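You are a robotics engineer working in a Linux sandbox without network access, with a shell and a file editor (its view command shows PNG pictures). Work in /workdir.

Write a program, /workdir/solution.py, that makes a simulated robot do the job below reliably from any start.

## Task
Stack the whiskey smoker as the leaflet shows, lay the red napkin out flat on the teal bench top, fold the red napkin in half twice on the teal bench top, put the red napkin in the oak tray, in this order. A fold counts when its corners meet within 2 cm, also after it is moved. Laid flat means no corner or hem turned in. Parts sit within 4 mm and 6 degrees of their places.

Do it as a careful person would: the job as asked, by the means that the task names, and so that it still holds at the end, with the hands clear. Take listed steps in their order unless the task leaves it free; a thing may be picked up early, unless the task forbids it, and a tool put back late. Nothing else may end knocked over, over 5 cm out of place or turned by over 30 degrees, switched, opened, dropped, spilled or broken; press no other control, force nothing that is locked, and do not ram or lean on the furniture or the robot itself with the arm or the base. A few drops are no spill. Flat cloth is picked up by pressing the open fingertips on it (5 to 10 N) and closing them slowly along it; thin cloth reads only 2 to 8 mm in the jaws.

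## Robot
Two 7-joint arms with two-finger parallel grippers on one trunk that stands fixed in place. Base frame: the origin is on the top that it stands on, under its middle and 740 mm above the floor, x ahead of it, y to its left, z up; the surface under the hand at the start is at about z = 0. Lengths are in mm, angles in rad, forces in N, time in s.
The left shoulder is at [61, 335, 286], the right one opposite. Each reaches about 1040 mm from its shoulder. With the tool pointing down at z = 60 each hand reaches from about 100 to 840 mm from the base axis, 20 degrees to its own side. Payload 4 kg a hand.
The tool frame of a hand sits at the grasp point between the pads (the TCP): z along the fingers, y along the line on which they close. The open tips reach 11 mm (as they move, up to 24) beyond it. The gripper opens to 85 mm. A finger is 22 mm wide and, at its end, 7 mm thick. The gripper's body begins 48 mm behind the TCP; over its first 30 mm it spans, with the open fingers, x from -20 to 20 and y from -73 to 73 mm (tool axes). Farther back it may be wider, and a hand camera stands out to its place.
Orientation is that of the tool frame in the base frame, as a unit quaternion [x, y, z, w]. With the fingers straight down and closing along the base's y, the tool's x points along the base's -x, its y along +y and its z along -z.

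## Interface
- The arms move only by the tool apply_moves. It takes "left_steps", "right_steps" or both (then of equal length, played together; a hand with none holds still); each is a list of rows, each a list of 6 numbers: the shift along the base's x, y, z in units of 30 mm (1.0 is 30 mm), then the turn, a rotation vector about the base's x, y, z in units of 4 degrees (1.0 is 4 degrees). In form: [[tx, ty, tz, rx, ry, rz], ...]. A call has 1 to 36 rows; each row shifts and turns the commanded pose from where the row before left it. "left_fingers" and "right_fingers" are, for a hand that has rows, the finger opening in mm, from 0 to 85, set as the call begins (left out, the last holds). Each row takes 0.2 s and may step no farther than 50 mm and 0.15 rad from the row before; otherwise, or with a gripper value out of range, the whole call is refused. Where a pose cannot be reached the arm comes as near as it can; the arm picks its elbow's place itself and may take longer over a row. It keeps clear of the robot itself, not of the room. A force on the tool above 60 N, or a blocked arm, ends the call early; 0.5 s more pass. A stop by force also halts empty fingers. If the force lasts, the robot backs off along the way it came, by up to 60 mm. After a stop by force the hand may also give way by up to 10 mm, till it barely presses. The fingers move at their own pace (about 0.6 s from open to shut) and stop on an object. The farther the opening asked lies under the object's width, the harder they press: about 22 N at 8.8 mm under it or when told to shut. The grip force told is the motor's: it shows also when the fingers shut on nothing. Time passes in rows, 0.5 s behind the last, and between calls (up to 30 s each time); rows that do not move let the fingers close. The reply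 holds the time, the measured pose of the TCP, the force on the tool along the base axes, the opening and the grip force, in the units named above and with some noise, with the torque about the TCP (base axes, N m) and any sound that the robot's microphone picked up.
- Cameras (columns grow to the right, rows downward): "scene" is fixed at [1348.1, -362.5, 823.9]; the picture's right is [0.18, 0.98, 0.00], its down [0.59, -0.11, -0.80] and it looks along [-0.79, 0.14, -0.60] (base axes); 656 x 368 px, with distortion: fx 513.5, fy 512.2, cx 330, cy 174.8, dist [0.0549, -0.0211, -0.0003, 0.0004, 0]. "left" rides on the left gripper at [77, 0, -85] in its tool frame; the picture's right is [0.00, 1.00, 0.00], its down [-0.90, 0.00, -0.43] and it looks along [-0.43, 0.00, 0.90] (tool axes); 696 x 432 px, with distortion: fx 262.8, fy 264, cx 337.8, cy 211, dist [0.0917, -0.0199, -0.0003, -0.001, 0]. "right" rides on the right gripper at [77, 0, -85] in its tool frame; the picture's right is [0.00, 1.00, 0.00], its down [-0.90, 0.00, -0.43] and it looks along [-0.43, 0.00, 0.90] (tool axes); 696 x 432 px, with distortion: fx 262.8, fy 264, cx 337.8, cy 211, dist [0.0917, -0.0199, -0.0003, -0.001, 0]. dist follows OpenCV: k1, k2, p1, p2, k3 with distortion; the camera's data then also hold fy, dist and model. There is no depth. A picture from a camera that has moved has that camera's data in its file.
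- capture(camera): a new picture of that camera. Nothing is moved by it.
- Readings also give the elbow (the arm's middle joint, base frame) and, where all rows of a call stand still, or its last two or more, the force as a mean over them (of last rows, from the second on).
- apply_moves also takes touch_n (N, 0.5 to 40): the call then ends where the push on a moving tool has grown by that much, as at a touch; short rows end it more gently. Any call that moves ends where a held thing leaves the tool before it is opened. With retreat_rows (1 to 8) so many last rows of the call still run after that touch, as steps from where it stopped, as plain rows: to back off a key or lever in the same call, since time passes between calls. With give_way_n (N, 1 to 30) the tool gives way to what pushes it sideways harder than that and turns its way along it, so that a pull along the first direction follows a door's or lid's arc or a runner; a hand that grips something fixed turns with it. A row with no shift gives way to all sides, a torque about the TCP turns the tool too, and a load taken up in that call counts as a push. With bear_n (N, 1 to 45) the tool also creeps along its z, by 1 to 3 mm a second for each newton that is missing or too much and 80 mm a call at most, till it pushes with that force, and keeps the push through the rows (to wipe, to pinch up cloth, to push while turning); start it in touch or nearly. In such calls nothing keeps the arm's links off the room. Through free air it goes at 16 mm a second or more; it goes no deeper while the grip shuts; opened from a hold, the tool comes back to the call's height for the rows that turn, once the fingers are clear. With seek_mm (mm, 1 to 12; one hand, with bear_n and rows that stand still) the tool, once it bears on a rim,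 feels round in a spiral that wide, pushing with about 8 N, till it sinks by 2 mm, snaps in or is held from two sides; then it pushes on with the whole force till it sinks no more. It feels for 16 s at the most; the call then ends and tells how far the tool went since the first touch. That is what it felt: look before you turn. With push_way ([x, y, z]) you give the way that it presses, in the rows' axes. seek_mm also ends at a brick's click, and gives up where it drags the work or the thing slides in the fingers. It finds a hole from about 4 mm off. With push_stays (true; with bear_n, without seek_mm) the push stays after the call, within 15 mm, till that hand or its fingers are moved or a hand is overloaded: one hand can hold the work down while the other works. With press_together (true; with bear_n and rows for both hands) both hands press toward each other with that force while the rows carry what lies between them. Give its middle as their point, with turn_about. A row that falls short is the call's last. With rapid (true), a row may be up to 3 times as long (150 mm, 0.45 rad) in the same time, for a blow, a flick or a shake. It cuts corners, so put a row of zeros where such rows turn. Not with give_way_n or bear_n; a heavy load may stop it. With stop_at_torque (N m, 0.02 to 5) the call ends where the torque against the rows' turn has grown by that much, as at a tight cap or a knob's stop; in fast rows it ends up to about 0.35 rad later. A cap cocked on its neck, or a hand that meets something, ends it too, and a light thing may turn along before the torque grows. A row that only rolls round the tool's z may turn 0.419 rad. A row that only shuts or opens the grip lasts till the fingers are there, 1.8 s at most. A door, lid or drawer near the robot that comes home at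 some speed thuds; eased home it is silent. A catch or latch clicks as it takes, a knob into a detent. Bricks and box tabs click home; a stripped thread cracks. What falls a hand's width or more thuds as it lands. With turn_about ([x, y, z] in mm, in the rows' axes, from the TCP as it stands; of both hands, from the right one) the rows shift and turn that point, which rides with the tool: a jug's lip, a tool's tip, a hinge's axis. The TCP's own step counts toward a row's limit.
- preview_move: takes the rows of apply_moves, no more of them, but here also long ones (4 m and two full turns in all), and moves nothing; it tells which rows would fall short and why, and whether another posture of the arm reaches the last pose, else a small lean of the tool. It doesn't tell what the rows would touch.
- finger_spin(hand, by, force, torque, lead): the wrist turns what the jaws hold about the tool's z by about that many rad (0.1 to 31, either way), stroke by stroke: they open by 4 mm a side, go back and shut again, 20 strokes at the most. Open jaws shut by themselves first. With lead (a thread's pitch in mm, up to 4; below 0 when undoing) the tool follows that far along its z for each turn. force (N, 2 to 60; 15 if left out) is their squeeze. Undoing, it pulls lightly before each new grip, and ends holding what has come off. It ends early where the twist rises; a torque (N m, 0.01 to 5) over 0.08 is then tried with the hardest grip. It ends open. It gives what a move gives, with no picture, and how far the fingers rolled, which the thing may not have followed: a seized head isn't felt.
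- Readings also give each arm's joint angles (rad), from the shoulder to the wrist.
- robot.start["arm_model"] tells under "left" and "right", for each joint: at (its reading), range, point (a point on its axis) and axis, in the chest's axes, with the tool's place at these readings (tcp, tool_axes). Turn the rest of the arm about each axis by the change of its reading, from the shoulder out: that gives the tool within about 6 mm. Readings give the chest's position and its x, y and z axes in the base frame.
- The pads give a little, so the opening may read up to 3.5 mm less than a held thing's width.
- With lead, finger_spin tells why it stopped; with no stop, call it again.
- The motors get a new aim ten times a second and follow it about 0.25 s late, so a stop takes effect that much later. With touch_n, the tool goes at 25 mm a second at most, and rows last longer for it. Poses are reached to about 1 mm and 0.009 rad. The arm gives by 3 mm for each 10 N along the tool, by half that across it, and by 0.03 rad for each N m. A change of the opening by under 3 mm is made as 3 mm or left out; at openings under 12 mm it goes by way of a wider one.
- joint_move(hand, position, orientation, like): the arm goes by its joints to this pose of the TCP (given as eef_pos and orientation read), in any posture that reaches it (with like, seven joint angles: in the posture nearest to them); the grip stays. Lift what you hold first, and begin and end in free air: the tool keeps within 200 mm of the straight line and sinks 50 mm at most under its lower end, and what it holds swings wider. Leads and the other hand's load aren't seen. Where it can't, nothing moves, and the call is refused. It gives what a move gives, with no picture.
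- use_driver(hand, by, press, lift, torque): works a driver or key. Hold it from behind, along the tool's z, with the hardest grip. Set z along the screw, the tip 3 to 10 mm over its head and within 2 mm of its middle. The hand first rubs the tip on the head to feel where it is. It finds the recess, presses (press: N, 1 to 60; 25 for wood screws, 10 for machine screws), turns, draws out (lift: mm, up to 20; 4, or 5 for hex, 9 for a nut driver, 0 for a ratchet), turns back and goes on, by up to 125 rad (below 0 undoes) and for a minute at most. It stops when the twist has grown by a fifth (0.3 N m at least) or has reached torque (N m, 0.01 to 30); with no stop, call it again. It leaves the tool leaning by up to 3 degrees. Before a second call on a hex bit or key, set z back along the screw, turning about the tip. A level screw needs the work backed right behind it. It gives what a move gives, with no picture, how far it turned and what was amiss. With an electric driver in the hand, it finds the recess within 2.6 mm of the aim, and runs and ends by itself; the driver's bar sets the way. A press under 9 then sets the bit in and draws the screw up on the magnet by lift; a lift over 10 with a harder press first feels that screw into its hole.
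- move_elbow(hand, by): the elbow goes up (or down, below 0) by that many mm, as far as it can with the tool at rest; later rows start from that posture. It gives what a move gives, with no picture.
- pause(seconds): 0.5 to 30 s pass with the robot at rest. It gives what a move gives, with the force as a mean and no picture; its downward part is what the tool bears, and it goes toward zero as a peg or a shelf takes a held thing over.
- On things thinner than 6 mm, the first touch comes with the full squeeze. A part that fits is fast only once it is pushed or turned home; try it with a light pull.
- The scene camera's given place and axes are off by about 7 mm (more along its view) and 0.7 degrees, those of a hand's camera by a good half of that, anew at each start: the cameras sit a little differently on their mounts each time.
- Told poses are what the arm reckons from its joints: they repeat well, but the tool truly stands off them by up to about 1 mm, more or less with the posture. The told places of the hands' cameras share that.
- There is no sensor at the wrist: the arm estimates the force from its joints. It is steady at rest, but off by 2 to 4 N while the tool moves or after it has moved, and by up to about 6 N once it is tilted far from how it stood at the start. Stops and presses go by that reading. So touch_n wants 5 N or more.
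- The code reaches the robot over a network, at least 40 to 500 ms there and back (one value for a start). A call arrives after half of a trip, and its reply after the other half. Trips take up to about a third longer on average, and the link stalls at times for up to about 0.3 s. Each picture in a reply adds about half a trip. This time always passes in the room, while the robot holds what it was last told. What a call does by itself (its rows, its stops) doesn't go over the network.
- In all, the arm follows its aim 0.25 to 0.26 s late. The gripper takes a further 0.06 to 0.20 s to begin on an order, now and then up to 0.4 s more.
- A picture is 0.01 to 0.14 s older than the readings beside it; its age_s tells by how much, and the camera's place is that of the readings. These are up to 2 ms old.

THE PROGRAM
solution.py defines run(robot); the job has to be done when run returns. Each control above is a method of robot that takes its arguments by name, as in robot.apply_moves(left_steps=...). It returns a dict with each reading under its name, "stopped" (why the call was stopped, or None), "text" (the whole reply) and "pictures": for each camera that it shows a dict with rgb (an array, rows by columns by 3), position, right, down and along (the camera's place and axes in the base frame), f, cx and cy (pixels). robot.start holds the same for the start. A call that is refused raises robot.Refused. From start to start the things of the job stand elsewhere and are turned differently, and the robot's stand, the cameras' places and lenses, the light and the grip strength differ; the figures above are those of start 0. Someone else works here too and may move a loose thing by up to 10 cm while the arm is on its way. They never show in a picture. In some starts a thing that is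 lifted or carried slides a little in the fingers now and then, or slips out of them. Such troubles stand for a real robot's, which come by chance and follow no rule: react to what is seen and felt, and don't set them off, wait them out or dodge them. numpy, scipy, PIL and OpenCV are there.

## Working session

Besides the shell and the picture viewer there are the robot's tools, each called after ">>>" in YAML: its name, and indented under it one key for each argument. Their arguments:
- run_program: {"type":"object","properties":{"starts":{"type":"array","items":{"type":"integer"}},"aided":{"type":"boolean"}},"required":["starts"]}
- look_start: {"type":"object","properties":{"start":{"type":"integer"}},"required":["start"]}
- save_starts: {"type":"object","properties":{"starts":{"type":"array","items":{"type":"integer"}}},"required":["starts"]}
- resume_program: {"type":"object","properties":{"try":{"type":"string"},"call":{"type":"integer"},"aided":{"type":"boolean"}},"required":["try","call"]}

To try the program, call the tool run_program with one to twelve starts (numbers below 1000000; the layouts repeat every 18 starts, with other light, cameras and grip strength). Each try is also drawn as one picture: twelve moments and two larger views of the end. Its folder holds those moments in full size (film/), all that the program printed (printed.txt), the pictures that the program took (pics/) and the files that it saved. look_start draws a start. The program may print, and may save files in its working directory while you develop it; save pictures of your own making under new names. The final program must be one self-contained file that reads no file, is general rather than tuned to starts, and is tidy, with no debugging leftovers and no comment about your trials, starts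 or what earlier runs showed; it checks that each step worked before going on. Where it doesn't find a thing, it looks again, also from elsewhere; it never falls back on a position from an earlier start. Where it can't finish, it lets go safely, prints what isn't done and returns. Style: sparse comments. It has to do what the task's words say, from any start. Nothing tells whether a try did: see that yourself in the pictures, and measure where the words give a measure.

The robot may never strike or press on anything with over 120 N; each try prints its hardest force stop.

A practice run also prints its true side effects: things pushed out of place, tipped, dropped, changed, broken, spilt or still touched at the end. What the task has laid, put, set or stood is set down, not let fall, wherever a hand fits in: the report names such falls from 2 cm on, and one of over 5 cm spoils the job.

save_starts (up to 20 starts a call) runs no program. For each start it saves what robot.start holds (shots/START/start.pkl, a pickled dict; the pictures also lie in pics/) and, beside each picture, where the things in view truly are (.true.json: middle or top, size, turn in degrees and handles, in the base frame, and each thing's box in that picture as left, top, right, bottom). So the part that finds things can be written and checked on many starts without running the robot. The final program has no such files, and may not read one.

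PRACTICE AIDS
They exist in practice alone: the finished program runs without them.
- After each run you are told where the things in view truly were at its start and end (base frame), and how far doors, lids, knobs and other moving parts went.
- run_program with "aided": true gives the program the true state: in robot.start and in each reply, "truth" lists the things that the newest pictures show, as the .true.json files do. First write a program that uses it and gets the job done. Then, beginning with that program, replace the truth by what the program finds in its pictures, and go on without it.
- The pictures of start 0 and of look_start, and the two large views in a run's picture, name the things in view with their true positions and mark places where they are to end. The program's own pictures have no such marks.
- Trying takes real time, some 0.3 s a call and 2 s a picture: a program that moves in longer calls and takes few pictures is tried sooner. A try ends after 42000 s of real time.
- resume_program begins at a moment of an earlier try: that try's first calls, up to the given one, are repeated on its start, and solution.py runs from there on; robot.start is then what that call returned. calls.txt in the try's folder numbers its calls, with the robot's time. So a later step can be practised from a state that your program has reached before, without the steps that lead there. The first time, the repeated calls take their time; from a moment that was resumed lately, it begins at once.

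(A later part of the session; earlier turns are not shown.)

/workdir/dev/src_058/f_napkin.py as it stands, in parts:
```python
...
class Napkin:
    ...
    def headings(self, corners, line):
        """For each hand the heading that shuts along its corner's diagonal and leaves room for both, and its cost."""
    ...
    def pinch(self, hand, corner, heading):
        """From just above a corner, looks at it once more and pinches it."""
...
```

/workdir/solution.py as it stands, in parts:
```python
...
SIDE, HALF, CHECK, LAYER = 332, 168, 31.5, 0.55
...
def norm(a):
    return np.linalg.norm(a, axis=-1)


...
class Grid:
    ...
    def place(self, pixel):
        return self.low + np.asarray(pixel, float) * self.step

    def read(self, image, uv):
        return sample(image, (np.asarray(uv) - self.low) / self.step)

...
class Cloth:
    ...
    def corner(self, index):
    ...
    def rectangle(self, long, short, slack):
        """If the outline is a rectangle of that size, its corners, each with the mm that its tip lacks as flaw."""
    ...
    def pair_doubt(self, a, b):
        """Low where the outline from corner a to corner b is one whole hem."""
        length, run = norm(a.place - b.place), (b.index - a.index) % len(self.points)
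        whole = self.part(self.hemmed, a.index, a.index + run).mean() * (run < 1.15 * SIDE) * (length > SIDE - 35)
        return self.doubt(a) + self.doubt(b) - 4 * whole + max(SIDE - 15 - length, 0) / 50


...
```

```bash
cd /workdir; wc -l src/*.py; cat src/g_fold.py
```

```text
  215 src/a_core.py
  181 src/b_parts.py
  157 src/c_arms.py
  503 src/d_stack.py
   97 src/e_cloth.py
  286 src/f_napkin.py
  209 src/g_fold.py
 1648 total


class Folder(Napkin):
    """The first fold leaves the hems just over the front edge, where all layers can be taken by their faces."""
    RIDGE, INSET, OVERHANG, CENTRE, ARCH, FLIP = 17, 13, 10.5, 12, 108, 175

    def tipped(self, uv, z, heading, roll=0, spin=0, opening=0, pitch=0):
        """The pose that has the tip of the lower finger at this place."""
        frame, attitude = self.arms.frame, (heading, pitch, roll, spin)
        _, across, along = frame.rotation(Pose(0, 0, 0, *attitude)).as_matrix().T @ frame.axes.T
        return Pose(*np.r_[uv, z] - along * tip_reach(opening) + across * np.sign(across[2]) * opening / 2, *attitude)

    def leaning(self, uv, z, heading, slant):
        """Shut fingertips at this place, with the fingers pointing toward the front edge by that many degrees."""
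        (across, along), slant = way(heading), np.radians(slant)
        return self.tipped(uv, z, heading, np.degrees(-np.arcsin(across * np.sin(slant))),
                           pitch=np.degrees(-np.arctan(along * np.tan(slant))))

    def pinch_sides(self, corners):
        """Each hand pinches the middle of its side hem."""
        arms, poses, empty = self.arms, {}, HANDS
        for hand in HANDS:
            side = sorted((c.place for c in corners), key=lambda p: MIRROR[hand] * p[0])[:2]
            back, fore = sorted(side, key=lambda p: p[1])
            along = heading_of(fore - back)
            place = (back + fore) / 2 + self.INSET * way(along + 90 * MIRROR[hand])
            poses[hand] = Pose(*place, tip_reach(BITE) + 4, along + 90)
        arms.travel(150, {hand: BITE for hand in HANDS}, **{hand: pose._replace(z=60) for hand, pose in poses.items()})
        for _ in range(3):
            for hand in empty:
                self.press(hand, poses[hand])
            if self.shut({hand: np.zeros(2) for hand in empty}):
                return True
            empty = [hand for hand in empty if not self.holds(hand)]
            arms.move(**{hand: arms.raised(hand, 50) for hand in empty})
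            arms.rest(empty, 1, BITE)
        return False

    def first_fold(self):
        """Lifts the crease and draws the hanging halves up over the front edge. Returns the right hand's hold."""
        arms, front = self.arms, self.bench.front
        left, right = (np.array(arms.pose(hand)[:2]) for hand in HANDS)
        half, middle, flap = norm(left - right) / 2 + 1, (left + right) / 2, SIDE / 2 - self.RIDGE
        end = front + self.OVERHANG - flap
        stations = [(*middle, flap + 30, 0)] + [(self.CENTRE, *station) for station in (
            (front + 40, flap + 30, 0), (front + 40, flap - 60, 0), (front - 20, 45, 15),
            (end + 25, 25, 30), (end, 8, 30))]
        paths = {hand: [self.leaning((u - MIRROR[hand] * half, v), z, 90, slant) for u, v, z, slant in stations]
                 for hand in HANDS}
        if not arms.move(speed=30, **paths) or not all(map(self.holds, HANDS)):
            return None
        self.slip_off('left', (self.CENTRE + half, end), 1)
        return np.array([self.CENTRE - half, end])

    def slip_off(self, hand, tips, floor):
        """Opens a hand that holds the crease, draws it off backward and presses the crease down."""
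        arms, end = self.arms, self.arms.pose(hand)
        arms.rest([hand], 2, 18)
        path = [end._replace(v=end.v - run, z=end.z + rise) for run, rise in ((14, 3), (30, 30))]
        arms.move(speed=10, within=8, **{hand: path})
        start = Pose(*tips, 80, end.heading)
        arms.move(**{hand: start._replace(v=start.v - 15)})
        self.iron({hand: (start, way(180))}, [(-12, 37), (-12, 15), (9, 15), (9, -1), (9, -1.5), (9, 9)], floor)

    def inspect(self, length):
        """If the napkin lies neatly folded at the front, the ends of its back and front sides, right to left."""
        arms, front = self.arms, self.bench.front
        centre = self.CENTRE + (SIDE - length) / 2
        arms.travel(150, {'left': 85}, left=Pose(centre, front - 85, 240, 180))
        corners = Cloth(arms.look('left'), (centre, front - 110), 270, 3).rectangle(length, HALF, 20)
        if corners is None or max(c.flaw for c in corners) > 22:
            return None
        places = sorted((c.place for c in corners), key=lambda p: p[1])
        back, fore = (np.array(sorted(side, key=lambda p: p[0])) for side in (places[:2], places[2:]))
        # A pleat shows as a front side that is too short.
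        neat = norm(fore[1] - fore[0]) > length - 8 and np.abs(fore[:, 1] - front - 18).max() < 14
        return (back, fore) if neat else None

    def grip_hems(self, u, heading, roll, spin=0):
        """The slanted left hand shuts on the hems where they stand out over the edge. Returns the place of its tips."""
        arms, opening = self.arms, 44
        tips = np.array([u, self.bench.front + 2.5 + 11 * abs(way(heading)[1])])

        def at(gap, z, width=opening):
            return self.tipped(tips + (0, gap), z, heading, roll, spin, width)

        arms.travel(150, {'left': opening}, left=at(40, -25))
        arms.move(left=[at(1, -25), at(1, 2)], speed=10, within=1.5)
        arms.glide({'left': [at(0, 3, 0)]}, opening / 4 + 1, {'left': 0})
        arms.rest(['left'], 2)
        return tips

    def drop_hems(self):
        """Opens the slanted left hand a little and draws it off the hems."""
        arms = self.arms
        pose = arms.pose('left')._replace(z=arms.pose('left').z + 4)
        arms.glide({'left': [pose]}, 3, {'left': 14}, settle=1)
        u, v = way(pose.heading - 90)
        arms.move(left=[pose._replace(u=pose.u + u * run, v=pose.v + v * run, z=pose.z + rise)
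                        for run, rise in ((25, 5), (40, 25))], speed=12, within=8)
        arms.move(left=[arms.raised('left', 110), Pose(pose.u + 40 * u, pose.v + 40 * v, 160, 110)], within=8)

    def take_hems(self, layers, inset, *attitude):
        """Checks the fold and takes all layers: two at the right end, four at the left. Returns grip and sides."""
        for attempt in range(3):
            sides = self.inspect(SIDE if layers == 2 else HALF)
            if sides is None:
                break
            (right, _), (left, _) = sides[1]
            tips = self.grip_hems(right + inset if layers == 2 else left - inset - 10 * attempt, *attitude)
            if self.holds('left') and self.arms.width('left') > 0.3 + LAYER * layers:
                return tips, *sides
            self.drop_hems()
        return None

    def second_fold(self, crease):
        """Turns the right half over like a page: the left hand takes its hems, the right one still has its crease."""
        taken = self.take_hems(2, 20, 116, 62, -self.FLIP)
        if taken is None or not self.holds('right'):
            return False
        hems, back, fore = taken
        along = unit(fore[1] - fore[0])
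        hems_run = along * ((fore[0] + fore[1] - 2 * hems) @ along + 3)
        crease_run = back[1] + (-self.INSET - 3, self.RIDGE - 4) - crease
        left, right = [], []
        for angle in np.linspace(0, np.pi, 13)[1:]:
            share, rise, turned = (1 - np.cos(angle)) / 2, np.sin(angle), np.sin(angle / 2)
            # A higher arch would roll the fold past the middle and leave a pleat.
            arch = self.ARCH * rise ** 2
            left.append(self.tipped(hems + share * hems_run - (0, 6 * rise), 3 + 9 * share + arch,
                                    116 - 40 * share ** 2, 62 + 30 * rise * (1 - 0.6 * share),
                                    -self.FLIP * (1 - turned)))
            right.append(self.leaning(crease + share * crease_run + (0, 8 * rise), 8 + 4 * share + arch,
                                      90 + 180 * turned, 30 + 15 * rise))
        if not self.arms.move(left=left, right=right, speed=25):
            return False
        self.slip_off('right', crease + crease_run, 4)
        self.drop_hems()
        return True

    def stow(self):
        """Takes the four tips, trails the napkin into the tray along a diagonal and presses the tips down."""
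        arms, centre = self.arms, self.bench.tray.mean(0)
        taken = self.take_hems(4, 28, 97, 70)
        if taken is None:
            return False
        path = [self.tipped(taken[0] + (5, -15), 60, 104, 50), self.tipped(taken[0] + (20, -45), 100, 150, 15)]
        path += [self.tipped(centre + (-10, -5) + along * way(137), z, 180)
                 for along, z in ((-100, 100), (0, 90), (64, 45), (90, 18))]
        if not arms.move(left=path, speed=25, within=8):
            return False
        arms.rest(['left'], 2, 16)
        pose = arms.pose('left')
        arms.move(left=[pose._replace(u=pose.u + 10, z=pose.z + 8), pose._replace(u=pose.u + 12, z=120)],
                  speed=15, within=8)
        self.iron({'left': (pose._replace(v=pose.v - 12, pitch=0, roll=0), way(90))},
                  [(-25, 60), (-25, 9), (10, 9), (10, 3), (10, 2.5), (10, 14)], TRAY_FLOOR)
        return True

    def look_at_tray(self):
        arms, bench = self.arms, self.bench
        centre = bench.tray.mean(0)
        for shift, z in ((0, 330), (50, 400), (-30, 440)):
            arms.travel(200, {'left': 85}, left=Pose(centre[0] - 70, centre[1] + shift, z, 90, -5),
                        right=self.PARKED['right'])
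            view = arms.look('left')
            tray = find_tray(view, Grid(centre - 280, (centre[0] + 280, bench.front - 6), 2.0))
            if tray is not None:
                bench.tray = tray
                break
        return view

    def in_tray(self):
        """Whether the napkin lies wholly in the tray, square and with its layers on each other."""
        cloth = Cloth(self.look_at_tray(), self.bench.tray.mean(0), 200, TRAY_FLOOR + 4)
        corners = cloth.rectangle(HALF - 3, HALF - 3, 15)
        return bool(corners) and max(c.flaw for c in corners) < 11.5 and all(
            cv2.pointPolygonTest(np.float32(self.bench.tray), p.tolist(), False) > 0 for p in cloth.points[::10])

    def run(self, corners):
        crease = self.first_fold() if self.pinch_sides(corners) else None
        if crease is None or not self.second_fold(crease):
            return False
        self.look_at_tray()
        return self.stow() and self.in_tray()


def run(robot):
    np.random.seed(0)
    arms = Arms(robot)
    bench = Bench(arms)
    undone = ['stacking the smoker', 'laying out, folding and stowing the napkin']
    try:
        bench.survey()
        Stacker(arms, bench).run()
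        undone.pop(0)
        spreader, folder = Spreader(arms, bench), Folder(arms, bench)
        for attempt in range(8):
            try:
                if folder.run(spreader.lay_flat(attempt > 0)):
                    print('done')
                    return
                folder.lay_down()
            except Blocked:
                spreader.recover()
        raise Failed('the folds did not come out right')
    except (Failed, robot.Refused) as error:
        arms.let_go()
        print(f"not done: {'; '.join(undone)} ({error})")
```

```bash
cd /workdir; cat src/f_napkin.py
```

```text
TIPS = tip_reach(0)
BITE, BITE_DEPTH = 45, 30


class Napkin:
    """Finding, pinching and letting go of the napkin."""
    PARKED = {'left': Pose(265, 70, 300, 90), 'right': Pose(-230, -60, 330, 135)}

    def __init__(self, arms, bench):
        self.arms, self.bench = arms, bench

    def holds(self, hand):
        return 0.6 < self.arms.width(hand) < 14

    def overview(self):
        """Looks at the whole napkin from above, with both hands empty."""
        arms, centre = self.arms, np.zeros(2)
        for attempt in range(5):
            pose = Pose(np.clip(centre[0], -250, 90), np.clip(centre[1], -150, 130) - 60, 430 + 15 * attempt, 180, 10)
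            arms.travel(200, dict(left=85, right=85), left=self.PARKED['left'], right=pose)
            for hand in HANDS if attempt == 0 else ():
                arms.straighten(hand)
            cloth = Cloth(arms.look('right'), centre)
            if cloth.whole:
                break
            centre = cloth.middle if cloth.area > 600 else 200 * way(90 + 120 * attempt)
        if cloth.area < 5000:
            raise Failed('the napkin was not found')
        return cloth

    def usable(self, corner):
        """Whether both fingers find the bench top, or both the tray's floor, at a corner."""
        bench, fingers = self.bench, corner.place + np.outer((-16, 8, 34), corner.inward)
        return (bench.is_tray(fingers, -34).all()
                or not bench.is_tray(fingers, 20).any() and fingers[:, 1].max() < bench.front)

    def grip_at(self, corner, heading):
        place = corner.place + corner.inward * (BITE_DEPTH - BITE / 2)
        return Pose(*place, (TRAY_FLOOR + 3) * self.bench.is_tray(place) + tip_reach(BITE) + 4, heading)

    def headings(self, corners, line):
        """For each hand the heading that shuts along its corner's diagonal and leaves room for both, and its cost."""
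        arms, options = self.arms, []
        for hand, corner in corners.items():
            options.append([])
            for i, heading in enumerate(heading_of(corner.inward) + np.array([90, 270, 65, 115, 245, 295])):
                if arms.can_head(hand, corner.place, heading, 20):
                    pose = arms.unwound(hand, self.grip_at(corner, heading))
                    twist = abs(pose.heading - line)
                    options[-1].append((pose, 1.5 * (i > 1) + max(twist - 70, 0) / 8 + twist / 500
                                        + max(6 - self.bench.room(pose, BITE), 0)))

        def cost(choice):
            poses = dict(zip(corners, (pose for pose, _ in choice)))
            apart = cdist(*(self.bench.hand_points(poses.get(hand, self.PARKED[hand]), BITE) for hand in HANDS)).min()
            return sum(own for _, own in choice) + 0.5 * max(45 - apart, 0)

        best = min(product(*options), key=cost)
        return {hand: pose.heading for hand, (pose, _) in zip(corners, best)}, cost(best)

    def press(self, hand, pose):
        self.arms.move(**{hand: [pose._replace(z=pose.z + 25), pose]}, speed=30)
        self.arms.rest([hand], 2, bear_n=8)

    def shut(self, follows):
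        """Shuts pressed fingers along the cloth, while each hand shifts as given and rises as its tips come forward."""
        arms, rise = self.arms, TIPS - tip_reach(BITE)
        arms.play({hand: [arms.row(*follow / 2, rise / 2)] * 2 + [arms.row(0, 0, 1)]
                   for hand, follow in follows.items()}, {hand: 4 for hand in follows})
        arms.play({hand: [arms.row(0, 0, 1), arms.row(0, 0, 0)] for hand in follows}, {hand: 0 for hand in follows})
        return all(map(self.holds, follows))

    def pinch(self, hand, corner, heading):
        """From just above a corner, looks at it once more and pinches it."""
        arms = self.arms
        for attempt in range(3):
            cloth = Cloth(arms.look(hand), corner.place, 120)
            near = [c for c in cloth.corners if norm(c.place - corner.place) < 35 and c.inward @ corner.inward > 0.5]
            if near:
                found = min(near, key=lambda c: norm(c.place - corner.place) + 3 * min(c.flaw, 5))
                if found.flaw > 2.5 > corner.flaw:
                    found = found._replace(inward=corner.inward)
                heading -= np.clip(np.degrees(np.arcsin(cross(corner.inward, found.inward))), -15, 15)
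                corner = found
            elif cloth.grid.read(cloth.mask, corner.place + 18 * corner.inward) < 0.5:
                return False
            if not self.usable(corner._replace(place=corner.place + 4 * corner.inward)):
                return False
            pose = self.grip_at(corner._replace(place=corner.place + 2 * attempt ** 2 * corner.inward), heading)
            self.press(hand, pose)
            # The hand follows the outer finger, so that the inner one stays put and the napkin does not slide.
            across = way(heading + 90)
            if self.shut({hand: across * np.sign(across @ corner.inward) * BITE / 2}):
                return True
            arms.move(**{hand: [arms.raised(hand, 50), pose._replace(z=95)]})
            arms.rest([hand], 1, BITE)
        return False

    def take(self, corners, headings):
        """Pinches these corners, one hand after the other."""
        self.arms.travel(190, {hand: BITE for hand in corners},
                         **{hand: self.grip_at(c, headings[hand])._replace(z=95) for hand, c in corners.items()})
        return all(self.pinch(hand, corner, headings[hand]) for hand, corner in corners.items())

    def release(self, hands):
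        arms = self.arms
        arms.rest(hands, 1, 32)
        arms.move(**{hand: arms.raised(hand, 110) for hand in hands}, speed=30)

    def iron(self, strokes, stations, floor):
        """Shut fingers pass through stations of (distance along the stroke, height of their tips over the floor)."""
        arms = self.arms
        paths = {hand: [Pose(*(start[:2] + outward * along), floor + height + TIPS, *start[3:])
                        for along, height in stations] for hand, (start, outward) in strokes.items()}
        arms.glide(paths, 14, {hand: 0 for hand in strokes})
        arms.move(**{hand: arms.raised(hand, 110) for hand in strokes})

    def release_tips(self, outwards, floor=0):
        """Lets go of pinched tips with the inner finger pinning the cloth, and presses out their humps."""
        arms = self.arms
        starts = {hand: arms.pose(hand) for hand in outwards}
        arms.glide({hand: [starts[hand]._replace(z=floor + TIPS + z) for z in (2, -1.5)] for hand in starts}, 14)
        arms.play({hand: [arms.row(*outward * 8, -0.2)] * 2 for hand, outward in outwards.items()},
                  {hand: 32 for hand in outwards})
        arms.glide({hand: [arms.raised(hand, floor + 62)] for hand in outwards})
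        self.iron({hand: (starts[hand], outwards[hand]) for hand in outwards},
                  [(-12, 37), (-12, 36), (-12, 15), (9, 15), (9, -2), (9, -2.5), (9, 9)], floor)

    def lay_down(self):
        """Lowers whatever the hands still hold onto the bench."""
        arms = self.arms
        held = [hand for hand in HANDS if self.holds(hand)]
        if len(held) == 2 and norm(np.subtract(*(arms.pose(hand)[:2] for hand in held))) < 240:
            self.release([held.pop(0)])
        if held:
            paths = {}
            for hand in held:
                pose = arms.pose(hand)
                u = -MIRROR[hand] * (120 if len(held) == 2 else 60)
                if pose.z > 60:
                    paths[hand] = [pose._replace(z=max(pose.z, 150)),
                                   Pose(u, 20, max(pose.z, 150), 90), Pose(u, -100, 45, 90)]
            if paths:
                arms.move(**{hand: paths.get(hand, arms.pose(hand) if hand in held else self.PARKED[hand])
                             for hand in HANDS})
            self.release(held)

    def recover(self):
        for hand in HANDS:
            self.arms.glide({hand: [self.arms.raised(hand, 120)]}, 20)
            self.arms.raise_elbow(hand)
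        try:
            self.lay_down()
        except Blocked:
            self.arms.let_go()


class Spreader(Napkin):
    def best_pair(self, cloth, idle):
        """The likeliest neighbouring corners, with their headings. After passes in vain, others get a turn."""
        corners = [c for c in cloth.corners if self.usable(c)]
        pairs = [(cloth.pair_doubt(a, b) + 0.8 * max(idle - 1, 0) * np.random.normal(), a, b)
                 for a, b in permutations(corners, 2) if 195 < norm(a.place - b.place) < SIDE + 30]
        best, best_cost = None, 26
        for doubt, a, b in sorted(pairs, key=lambda pair: pair[0])[:16]:
            right, left = sorted((a, b), key=lambda c: c.place @ (1, 0.6))
            pair, line = {'left': left, 'right': right}, heading_of(left.place - right.place)
            if all(230 < norm(c.place - self.arms.shoulder(hand)) < 760 for hand, c in pair.items()):
                headings, cost = self.headings(pair, line)
                cost += doubt + abs(line - 90) / 60 - (a.place + b.place)[1] / 600
                # A side hem that is turned in falls open only once the napkin hangs from another side.
                cost += 10 * (idle % 2 == 1 and cloth.area > 0.75 * SIDE ** 2 and abs(line - 90) < 35)
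                if cost < best_cost:
                    best, best_cost = (pair, headings), cost
        return best

    def trail(self, cloth, folded):
        """Picks the napkin up at one place and draws it out across the bench; a folded one by its top layer."""
        arms, bench, grid = self.arms, self.bench, cloth.grid
        hand = 'left' if cloth.middle[0] > -60 else 'right'
        reach = norm(grid.uv - arms.shoulder(hand))
        free = ((bench.is_top(grid.uv, 20) | bench.is_tray(grid.uv, -60))
                & ~(bench.is_tray(grid.uv, 45) & bench.is_top(grid.uv)))
        depth = ndimage.distance_transform_edt(cloth.mask) * grid.step * (free & (reach > 240) & (reach < 740))
        if depth.max() < 10:
            raise Failed('no part of the napkin is within reach')
        inside = grid.uv[depth > min(30, 0.8 * depth.max())]
        if folded:
            holds = [c._replace(place=inside[norm(inside - c.place).argmin()], flaw=6 - c.place @ (0.02, 0.03))
                     for c in cloth.corners]
        else:
            holds = [c._replace(flaw=min(c.flaw, 6))
                     for c in cloth.corners if 240 < norm(c.place - arms.shoulder(hand)) < 740]
        holds = [c for c in holds if self.usable(c)]
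        holds += [Corner(0, inside[np.random.randint(len(inside))], way(180), 6 + 4 * folded) for _ in range(3)]
        hold = min(holds, key=lambda c: self.headings({hand: c}, 135)[1] + c.flaw + 4 * np.random.random())
        other = HANDS[hand == 'left']
        arms.travel(200, **{other: self.PARKED[other]})
        if self.take({hand: hold}, self.headings({hand: hold}, 135)[0]):
            up = arms.pose(hand)._replace(u=cloth.middle[0], v=cloth.middle[1], z=330)
            path = [up, Pose(-80, 90, 430, 135), Pose(-80, 90, 340, 135), Pose(100, -110, 45, 135)]
            arms.move(speed=30, **{hand: path})

    def hang(self):
        """Lifts the held corners and swings them abreast, keeping their distance."""
        arms = self.arms
        starts = {hand: arms.pose(hand) for hand in HANDS}
        left, right = (np.array(starts[hand][:2]) for hand in HANDS)
        half, paths = norm(left - right) / 2, {hand: [] for hand in HANDS}
        if half < 71:
            return False
        for hand, k in product(HANDS, np.linspace(0, 1, 5)):
            end = arms.unwound(hand, Pose(-MIRROR[hand] * half, 60, 390, 90))
            middle = (1 - k) * (left + right) / 2 + k * np.array([0, 60])
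            place = middle - MIRROR[hand] * half * way((1 - k) * heading_of(left - right) + k * 90)
            paths[hand].append(Pose(*place, 100 + 290 * k, (1 - k) * starts[hand].heading + k * end.heading))
        return arms.move(**paths)

    def spread(self, full_span):
        """Pulls the held napkin taut and draws it up over the bench's front edge."""
        arms, bench = self.arms, self.bench
        if not self.hang():
            return
        if not full_span:
            arms.glide({hand: [Pose(-MIRROR[hand] * (HALF + 8), 60, 390, 90)] for hand in HANDS}, 5, touch_n=6)
        half = (arms.pose('left').u - arms.pose('right').u) / 2 + (2 if full_span else -4)
        end = max(-158, np.interp(-half + np.arange(-55, 16, 10), *bench.back).max() + 30)
        paths = {}
        for hand in HANDS:
            u, sign = -MIRROR[hand] * half - 15, MIRROR[hand]
            turn = next((t for t in (45, 60, 75)
                         if bench.room(Pose(u - 13 * sign, end - 13, TIPS, 90 + sign * t), 0) > 3), 90)
            paths[hand] = [Pose(u, bench.front + gap, z, 90) for gap, z in ((50, 390), (50, 150), (-20, 70))]
            paths[hand] += [Pose(u, end + 20, 55, 90 + sign * turn), Pose(u, end, 34, 90 + sign * turn)]
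        if all(map(self.holds, HANDS)) and arms.move(speed=40, **paths) and abs(half - 146) < 12:
            self.release_tips({hand: unit(np.array([-MIRROR[hand], -1.0])) for hand in HANDS})

    def smooth(self, corner):
        """Strokes a tip that stands up outward and presses it down."""
        arms, hand = self.arms, 'left' if corner.place[0] > 0 else 'right'
        other = HANDS[hand == 'left']
        starts = [Pose(*corner.place, TIPS, heading_of(corner.inward) + turn)
                  for turn in (90, 270, 135, 225, 45, 315, 180)]
        start = max((pose for pose in starts if arms.can_head(hand, corner.place, pose.heading)),
                    key=lambda pose: min(self.bench.room(pose._replace(v=pose.v + 5), 0), 6))
        if self.bench.room(start._replace(v=start.v + 5), 0) > 2:
            arms.travel(190, {hand: 0}, **{hand: start._replace(z=95), other: self.PARKED[other]})
            self.iron({hand: (start, -corner.inward)},
                      [(-corner.flaw - 24, 30), (-corner.flaw - 24, 5), (-7, 5), (-7, -2), (-7, -2.5), (-7, 9)], 0)

    def well_placed(self, corners):
        """Whether the flat napkin lies squarely enough on the bench top, with room for the hands at its sides."""
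        places = np.array([c.place for c in corners])
        skew = (heading_of(places[1] - places[0]) + 45) % 90 - 45
        side = places[np.argsort(places[:, 0])[:2]].mean(0)
        return (abs(skew) < 25 and self.bench.is_top(places, 2).all()
                and self.bench.room(Pose(*side + (13, 0), TIPS, 90), BITE) > 3)

    def lay_flat(self, folded=False):
        """Returns the corners of the flat napkin."""
        best, idle, smoothed, taken = 0, 0, False, True
        for _ in range(24):
            cloth = self.overview()
            corners = cloth.rectangle(SIDE, SIDE, 13)
            if corners and self.well_placed(corners):
                blunt = [c for c in corners if c.flaw > 10.5]
                if not blunt:
                    return corners
                if not smoothed and max(c.flaw for c in blunt) < 19:
                    for corner in blunt:
                        self.smooth(corner)
                    smoothed = True
                    continue
            idle = 0 if taken and cloth.area > min(1.05 * best, 0.95 * SIDE ** 2) else idle + 1
            best, smoothed = max(best, cloth.area), False
            folded = folded and cloth.area < 0.62 * SIDE ** 2 or any(cloth.rectangle(n, HALF, 20) for n in (SIDE, HALF))
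            choice = self.best_pair(cloth, idle) if idle < 5 and not folded else None
            if choice is None:
                self.trail(cloth, folded)
                best, taken, folded = 0, True, False
            elif taken := self.take(*choice):
                self.spread(abs(norm(choice[0]['left'].place - choice[0]['right'].place) - SIDE) < 10)
            self.lay_down()
        raise Failed('the napkin could not be laid flat')
```

```bash
cd /workdir; cat src/e_cloth.py; cat dev/t42.py; cat dev/un.py; ls runs 2>/dev/null | tail -5; ls
```

```text
# inward halves the corner; flaw is about 1 for a square, sharp corner between straight hems.
Corner = namedtuple('Corner', 'index place inward flaw')


class Cloth:
    """The napkin's outline as one picture shows it."""

    def __init__(self, view, centre=(0, 0), span=300, z=1.0):
        self.grid = grid = Grid(np.subtract(centre, span), np.add(centre, span), span / 300)
        rgb, seen = view.colours(grid.uv, z)
        green, yellow = tints(rgb, seen)
        seen[[0, -1]] = seen[:, [0, -1]] = False
        red = redness(green, yellow) * seen
        core = largest(grid.grow(grid.grow(red > 0.3, 3), -5))
        self.mask = ndimage.binary_fill_holes(largest((red > 0.2) & grid.grow(core, 14)))
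        self.area = self.mask.sum() * grid.step ** 2
        self.corners, self.whole = [], False
        if self.area < 600:
            return
        self.middle = grid.uv[self.mask].mean(0)
        points = ndimage.gaussian_filter1d(grid.place(outline(self.mask)[::-1]), 1.5, axis=0, mode='wrap')
        run = np.r_[0, np.cumsum(norm(np.diff(points, axis=0)))]
        self.points = np.stack([np.interp(np.arange(0, run[-1]), run, c) for c in points.T], -1)
        self.hidden = grid.read(grid.grow(~seen, 4), self.points) > 0
        self.whole = not self.hidden.any()
        self.hemmed = self.find_hems(green)
        before, after = self.points - np.roll(self.points, 16, 0), np.roll(self.points, -16, 0) - self.points
        turn = np.degrees(np.arctan2(cross(before, after), (before * after).sum(1)))
        peaks = (turn > 30) & (turn == ndimage.maximum_filter1d(turn, 31, mode='wrap'))
        self.corners = [self.corner(i) for i in np.nonzero(peaks)[0]
                        if not self.part(self.hidden, i - 15, i + 15).any()]

    @staticmethod
    def part(values, first, last):
        return np.take(values, np.arange(first, last), 0, mode='wrap')

    def find_hems(self, green):
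        """Which points of the outline lie on a hem, not on a fold: the first stripe runs one check inside a hem."""
        along = unit(np.roll(self.points, -8, 0) - np.roll(self.points, 8, 0))
        depths = np.arange(14, 49)
        across = self.grid.read(green, self.points[:, None] + depths[:, None] * (along @ [[0, 1], [-1, 0]])[:, None])
        across = ndimage.uniform_filter1d(across, 15, axis=0, mode='wrap')
        return (np.abs(depths[across.argmax(1)] - CHECK) < 4.5) & (across.max(1) > np.median(across, 1) + 0.04)

    def hems(self, index, near, far):
        """Fits a line to the outline on either side: where they meet, their directions, and how rough they are."""
        tip, lines, rough = self.points[index], [], 0
        for first, last in ((-far, -near), (near, far)):
            points = self.part(self.points, index + first, index + last)
            middle = points.mean(0)
            along = np.linalg.svd(points - middle)[2][0]
            lines.append((middle, along * np.sign(along @ (middle - tip))))
            rough += np.std(cross(points - middle, along))
        (a, p), (b, q) = lines
        return (a + p * cross(b - a, q) / cross(p, q) if abs(p @ q) < 0.94 else tip), p, q, rough

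    def corner(self, index):
        tip = self.points[index]
        meet, p, q, rough = self.hems(index, 8, 55)
        angle = np.degrees(np.arccos(np.clip(p @ q, -1, 1)))
        flaw = rough / 1.5 + abs(angle - 90) / 10 + max(norm(meet - tip) - 2, 0) / 3
        if flaw < 2.5:
            return Corner(index, meet + unit(p + q) * max(norm(meet - tip) - 2, 0), unit(p + q), flaw)
        return Corner(index, tip, unit(self.part(self.points, index - 30, index + 31).mean(0) - tip), flaw)

    def bow(self, a, b):
        """How far the outline from corner a to corner b strays from a straight line."""
        points = self.part(self.points, a.index, a.index + (b.index - a.index) % len(self.points))
        trim = min(20, len(points) // 3)
        return np.abs(cross(points[trim:len(points) - trim] - a.place, unit(b.place - a.place))).max()

    def rectangle(self, long, short, slack):
        """If the outline is a rectangle of that size, its corners, each with the mm that its tip lacks as flaw."""
        if not self.whole:
            return None
        corners = []
        for index in np.sort(cdist(cv2.boxPoints(cv2.minAreaRect(np.float32(self.points))), self.points).argmin(1)):
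            meet, p, q, _ = self.hems(index, 22, 85)
            corners.append(Corner(index, meet, unit(p + q), norm(self.points - meet).min()))
        sides = list(zip(corners, corners[1:] + corners[:1]))
        lengths = np.sort([norm(a.place - b.place) for a, b in sides])
        if np.abs(lengths - [short, short, long, long]).max() < slack and max(self.bow(a, b) for a, b in sides) < slack:
            return corners
        return None

    def doubt(self, corner):
        """From 0 for what is surely one of the napkin's own corners to 8."""
        sides = [self.part(self.hemmed, corner.index + first, corner.index + first + 60) for first in (-72, 12)]
        return 0.6 * min(corner.flaw, 5) + 5 * (1 - np.mean(sides))

    def pair_doubt(self, a, b):
        """Low where the outline from corner a to corner b is one whole hem."""
        length, run = norm(a.place - b.place), (b.index - a.index) % len(self.points)
        whole = self.part(self.hemmed, a.index, a.index + run).mean() * (run < 1.15 * SIDE) * (length > SIDE - 35)
        return self.doubt(a) + self.doubt(b) - 4 * whole + max(SIDE - 15 - length, 0) / 50
from un import *
for s in (142,143,144,145,146,147,149,150,151,153):
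    run='058_start%d'%s; a,b,R,L=setup(run)
    c=Cloth(pic(L[-1],a.frame,a.mount['left']),b.tray.mean(0),200,TRAY_FLOOR+4); k=c.rectangle(HALF-3,HALF-3,60)
    sides=list(zip(k,k[1:]+k[:1])); out=[]
    for r in R:
        v=pic(r,a.frame,a.mount['right'])
        if v.eye[2]>490 and r>L[4]:
            q=Cloth(v).rectangle(SIDE,SIDE,13); out.append(q and round(max(x.flaw for x in q)))
    print(s,[round(x.flaw) for x in sorted(k,key=lambda x:x.place.sum())],[round(norm(x.place-y.place)) for x,y in sides],out,flush=True)
"""unaided runs: rebuild views from pics/"""
from off import *
import json,os
CAM=np.array([[0,1,0],[-0.9,0,-0.43],[-0.43,0,0.9]]); CAM=unit(CAM)
def pic(path,frame,mount,width=85):
    p=json.load(open(path[:-4]+'.json')); p['rgb']=cv2.imread(path)[...,::-1].copy()
    A=np.array([p[k] for k in ('right','down','along')]); R=Rotation.from_matrix(A.T@CAM)
    v=HandView(p,frame,p['position']-R.apply([77,0,-85]),R,width,mount); v.name=os.path.basename(path)[:-4]; return v
def setup(run):
    d=rdir(run); R=sorted(glob.glob(d+'/pics/*_right.png'))[1:]; L=sorted(glob.glob(d+'/pics/*_left.png'))[1:]
    f=Frame(); z=np.zeros(6); grid=Grid((-750,150),(250,950),2.0)
    R0=[r for r in R if r<L[0]]; sv=[pic(r,f,z) for r in R0[:-6]]; places={}; best={}
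    for v in sv:
        for p in PARTS:
            pl,sc=spot_part(v,p,grid)
            if sc>best.get(p,0.55): places[p],best[p]=pl,sc
    mr,places,e=fit_mount([sv[0]]+[pic(r,f,z) for r in R0[-6:]],places)
    ml,_,e2=fit_mount([pic(l,f,z) for l in L[:4]],places,True)
    class A: pass
    a=A(); a.frame=f; a.travel=lambda *x,**k:None; a.look=lambda h: pic(L[4],f,ml); a.mount={'left':ml,'right':mr}
    b=Bench(a); b.places=places; sv[0].remount(mr); sv[1].remount(mr); b.settle_frame(sv[0]); sv[1].frame=a.frame; b.find_back(sv[1]); b.find_end(sv[1])
    return a,b,R,L
if __name__=='__main__':
    run=sys.argv[1]; a,b,R,L=setup(run); ims=[];names=[]
    print(a.frame.origin,a.frame.yaw,b.front,b.tray.round().tolist(),a.mount['right'].round(1),'back',np.interp([-250,-200,-150,-100],*b.back))
    for r in R:
        v=pic(r,a.frame,a.mount['right'])
        if v.eye[2]<490 or r<L[4]: continue
        c=Cloth(v); k=c.rectangle(SIDE,SIDE,13); k2=c.rectangle(SIDE,SIDE,60)
        s=''
        if k2:
            sides=list(zip(k2,k2[1:]+k2[:1])); pl=np.array([x.place for x in k2])
            s='%s len %s bow %s flaw %s top %s'%(pl.round().astype(int).tolist(),[round(norm(x.place-y.place)) for x,y in sides],[round(c.bow(x,y)) for x,y in sides],[round(x.flaw) for x in k2],b.is_top(pl,2).all())
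        print(v.name[:3],'%.2f'%(c.area/SIDE**2),int(c.whole),bool(k),s)
        ims.append(draw(c)[70:530,70:530]); names.append(v.name[:3])
    montage(ims,7,200,200,names)
058_start149
058_start150
058_start151
058_start152
058_start153
__pycache__
dev
pics
runs
shots
solution.py
src
start0
view
```

```bash
cd /workdir; python3 - <<'E'
import re
p='src/g_fold.py'; s=open(p).read()
old='''        corners = cloth.rectangle(HALF - 3, HALF - 3, 15)
        return bool(corners) and max(c.flaw for c in corners) < 11.5 and all(
            cv2.pointPolygonTest(np.float32(self.bench.tray), p.tolist(), False) > 0 for p in cloth.points[::10])
'''
new='''        corners = cloth.rectangle(HALF - 3, HALF - 3, 18)
        if corners is None:
            return False
        # Creases round off the corners that they end in; the four tips come last.
        flaws = [c.flaw for c in sorted(corners, key=lambda c: c.place.sum())]
        return np.less(flaws, (26, 17, 17, 11.5)).all() and all(
            cv2.pointPolygonTest(np.float32(self.bench.tray), p.tolist(), False) > 0 for p in cloth.points[::10])
'''
assert old in s; open(p,'w').write(s.replace(old,new))

p='src/f_napkin.py'; s=open(p).read()
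def rep(old,new):
    global s
    assert s.count(old)==1,(old,s.count(old)); s=s.replace(old,new)
rep('''        self.arms, self.bench = arms, bench

    def holds''','''        self.arms, self.bench, self.missed = arms, bench, []

    def holds''')
rep('''        return all(self.pinch(hand, corner, headings[hand]) for hand, corner in corners.items())
''','''        for hand, corner in corners.items():
            if not self.pinch(hand, corner, headings[hand]):
                self.missed.append(corner.place)
                return False
        self.missed = []
        return True

    def misgiving(self, corner):
        return 4 * sum(norm(corner.place - place) < 45 for place in self.missed)
''')
rep('''        pairs = [(cloth.pair_doubt(a, b) + 0.8 * max(idle - 1, 0) * np.random.normal(), a, b)
''','''        pairs = [(cloth.pair_doubt(a, b) + self.misgiving(a) + self.misgiving(b)
                  + 0.8 * max(idle - 1, 0) * np.random.normal(), a, b)
''')
rep('''        hold = min(holds, key=lambda c: self.headings({hand: c}, 135)[1] + c.flaw + 4 * np.random.random())
''','''        hold = min(holds, key=lambda c: self.headings({hand: c}, 135)[1] + c.flaw + self.misgiving(c)
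                   + 4 * np.random.random())
''')
rep('''        best, idle, smoothed, taken = 0, 0, False, True
        for _ in range(24):
''','''        best, idle, near_misses, smoothed, taken = 0, 0, 0, False, True
        for _ in range(36):
''')
rep('''                blunt = [c for c in corners if c.flaw > 10.5]
                if not blunt:
                    return corners
                if not smoothed and max(c.flaw for c in blunt) < 19:
''','''                blunt = [c for c in corners if c.flaw > (13 if smoothed else 10.5)]
                if not blunt:
                    return corners
                near_misses += 1
                if not smoothed and max(c.flaw for c in blunt) < (19 if near_misses < 3 else 32):
''')
open(p,'w').write(s)
E
cat src/[a-z]_*.py > solution.py; python3 dev/names.py; awk 'length>120' solution.py | wc -l; python3 -c "import solution"
```

```text
undefined: [] unused: []
unknown attrs: [] unused defs: ['misses', 'pusher']
0
```

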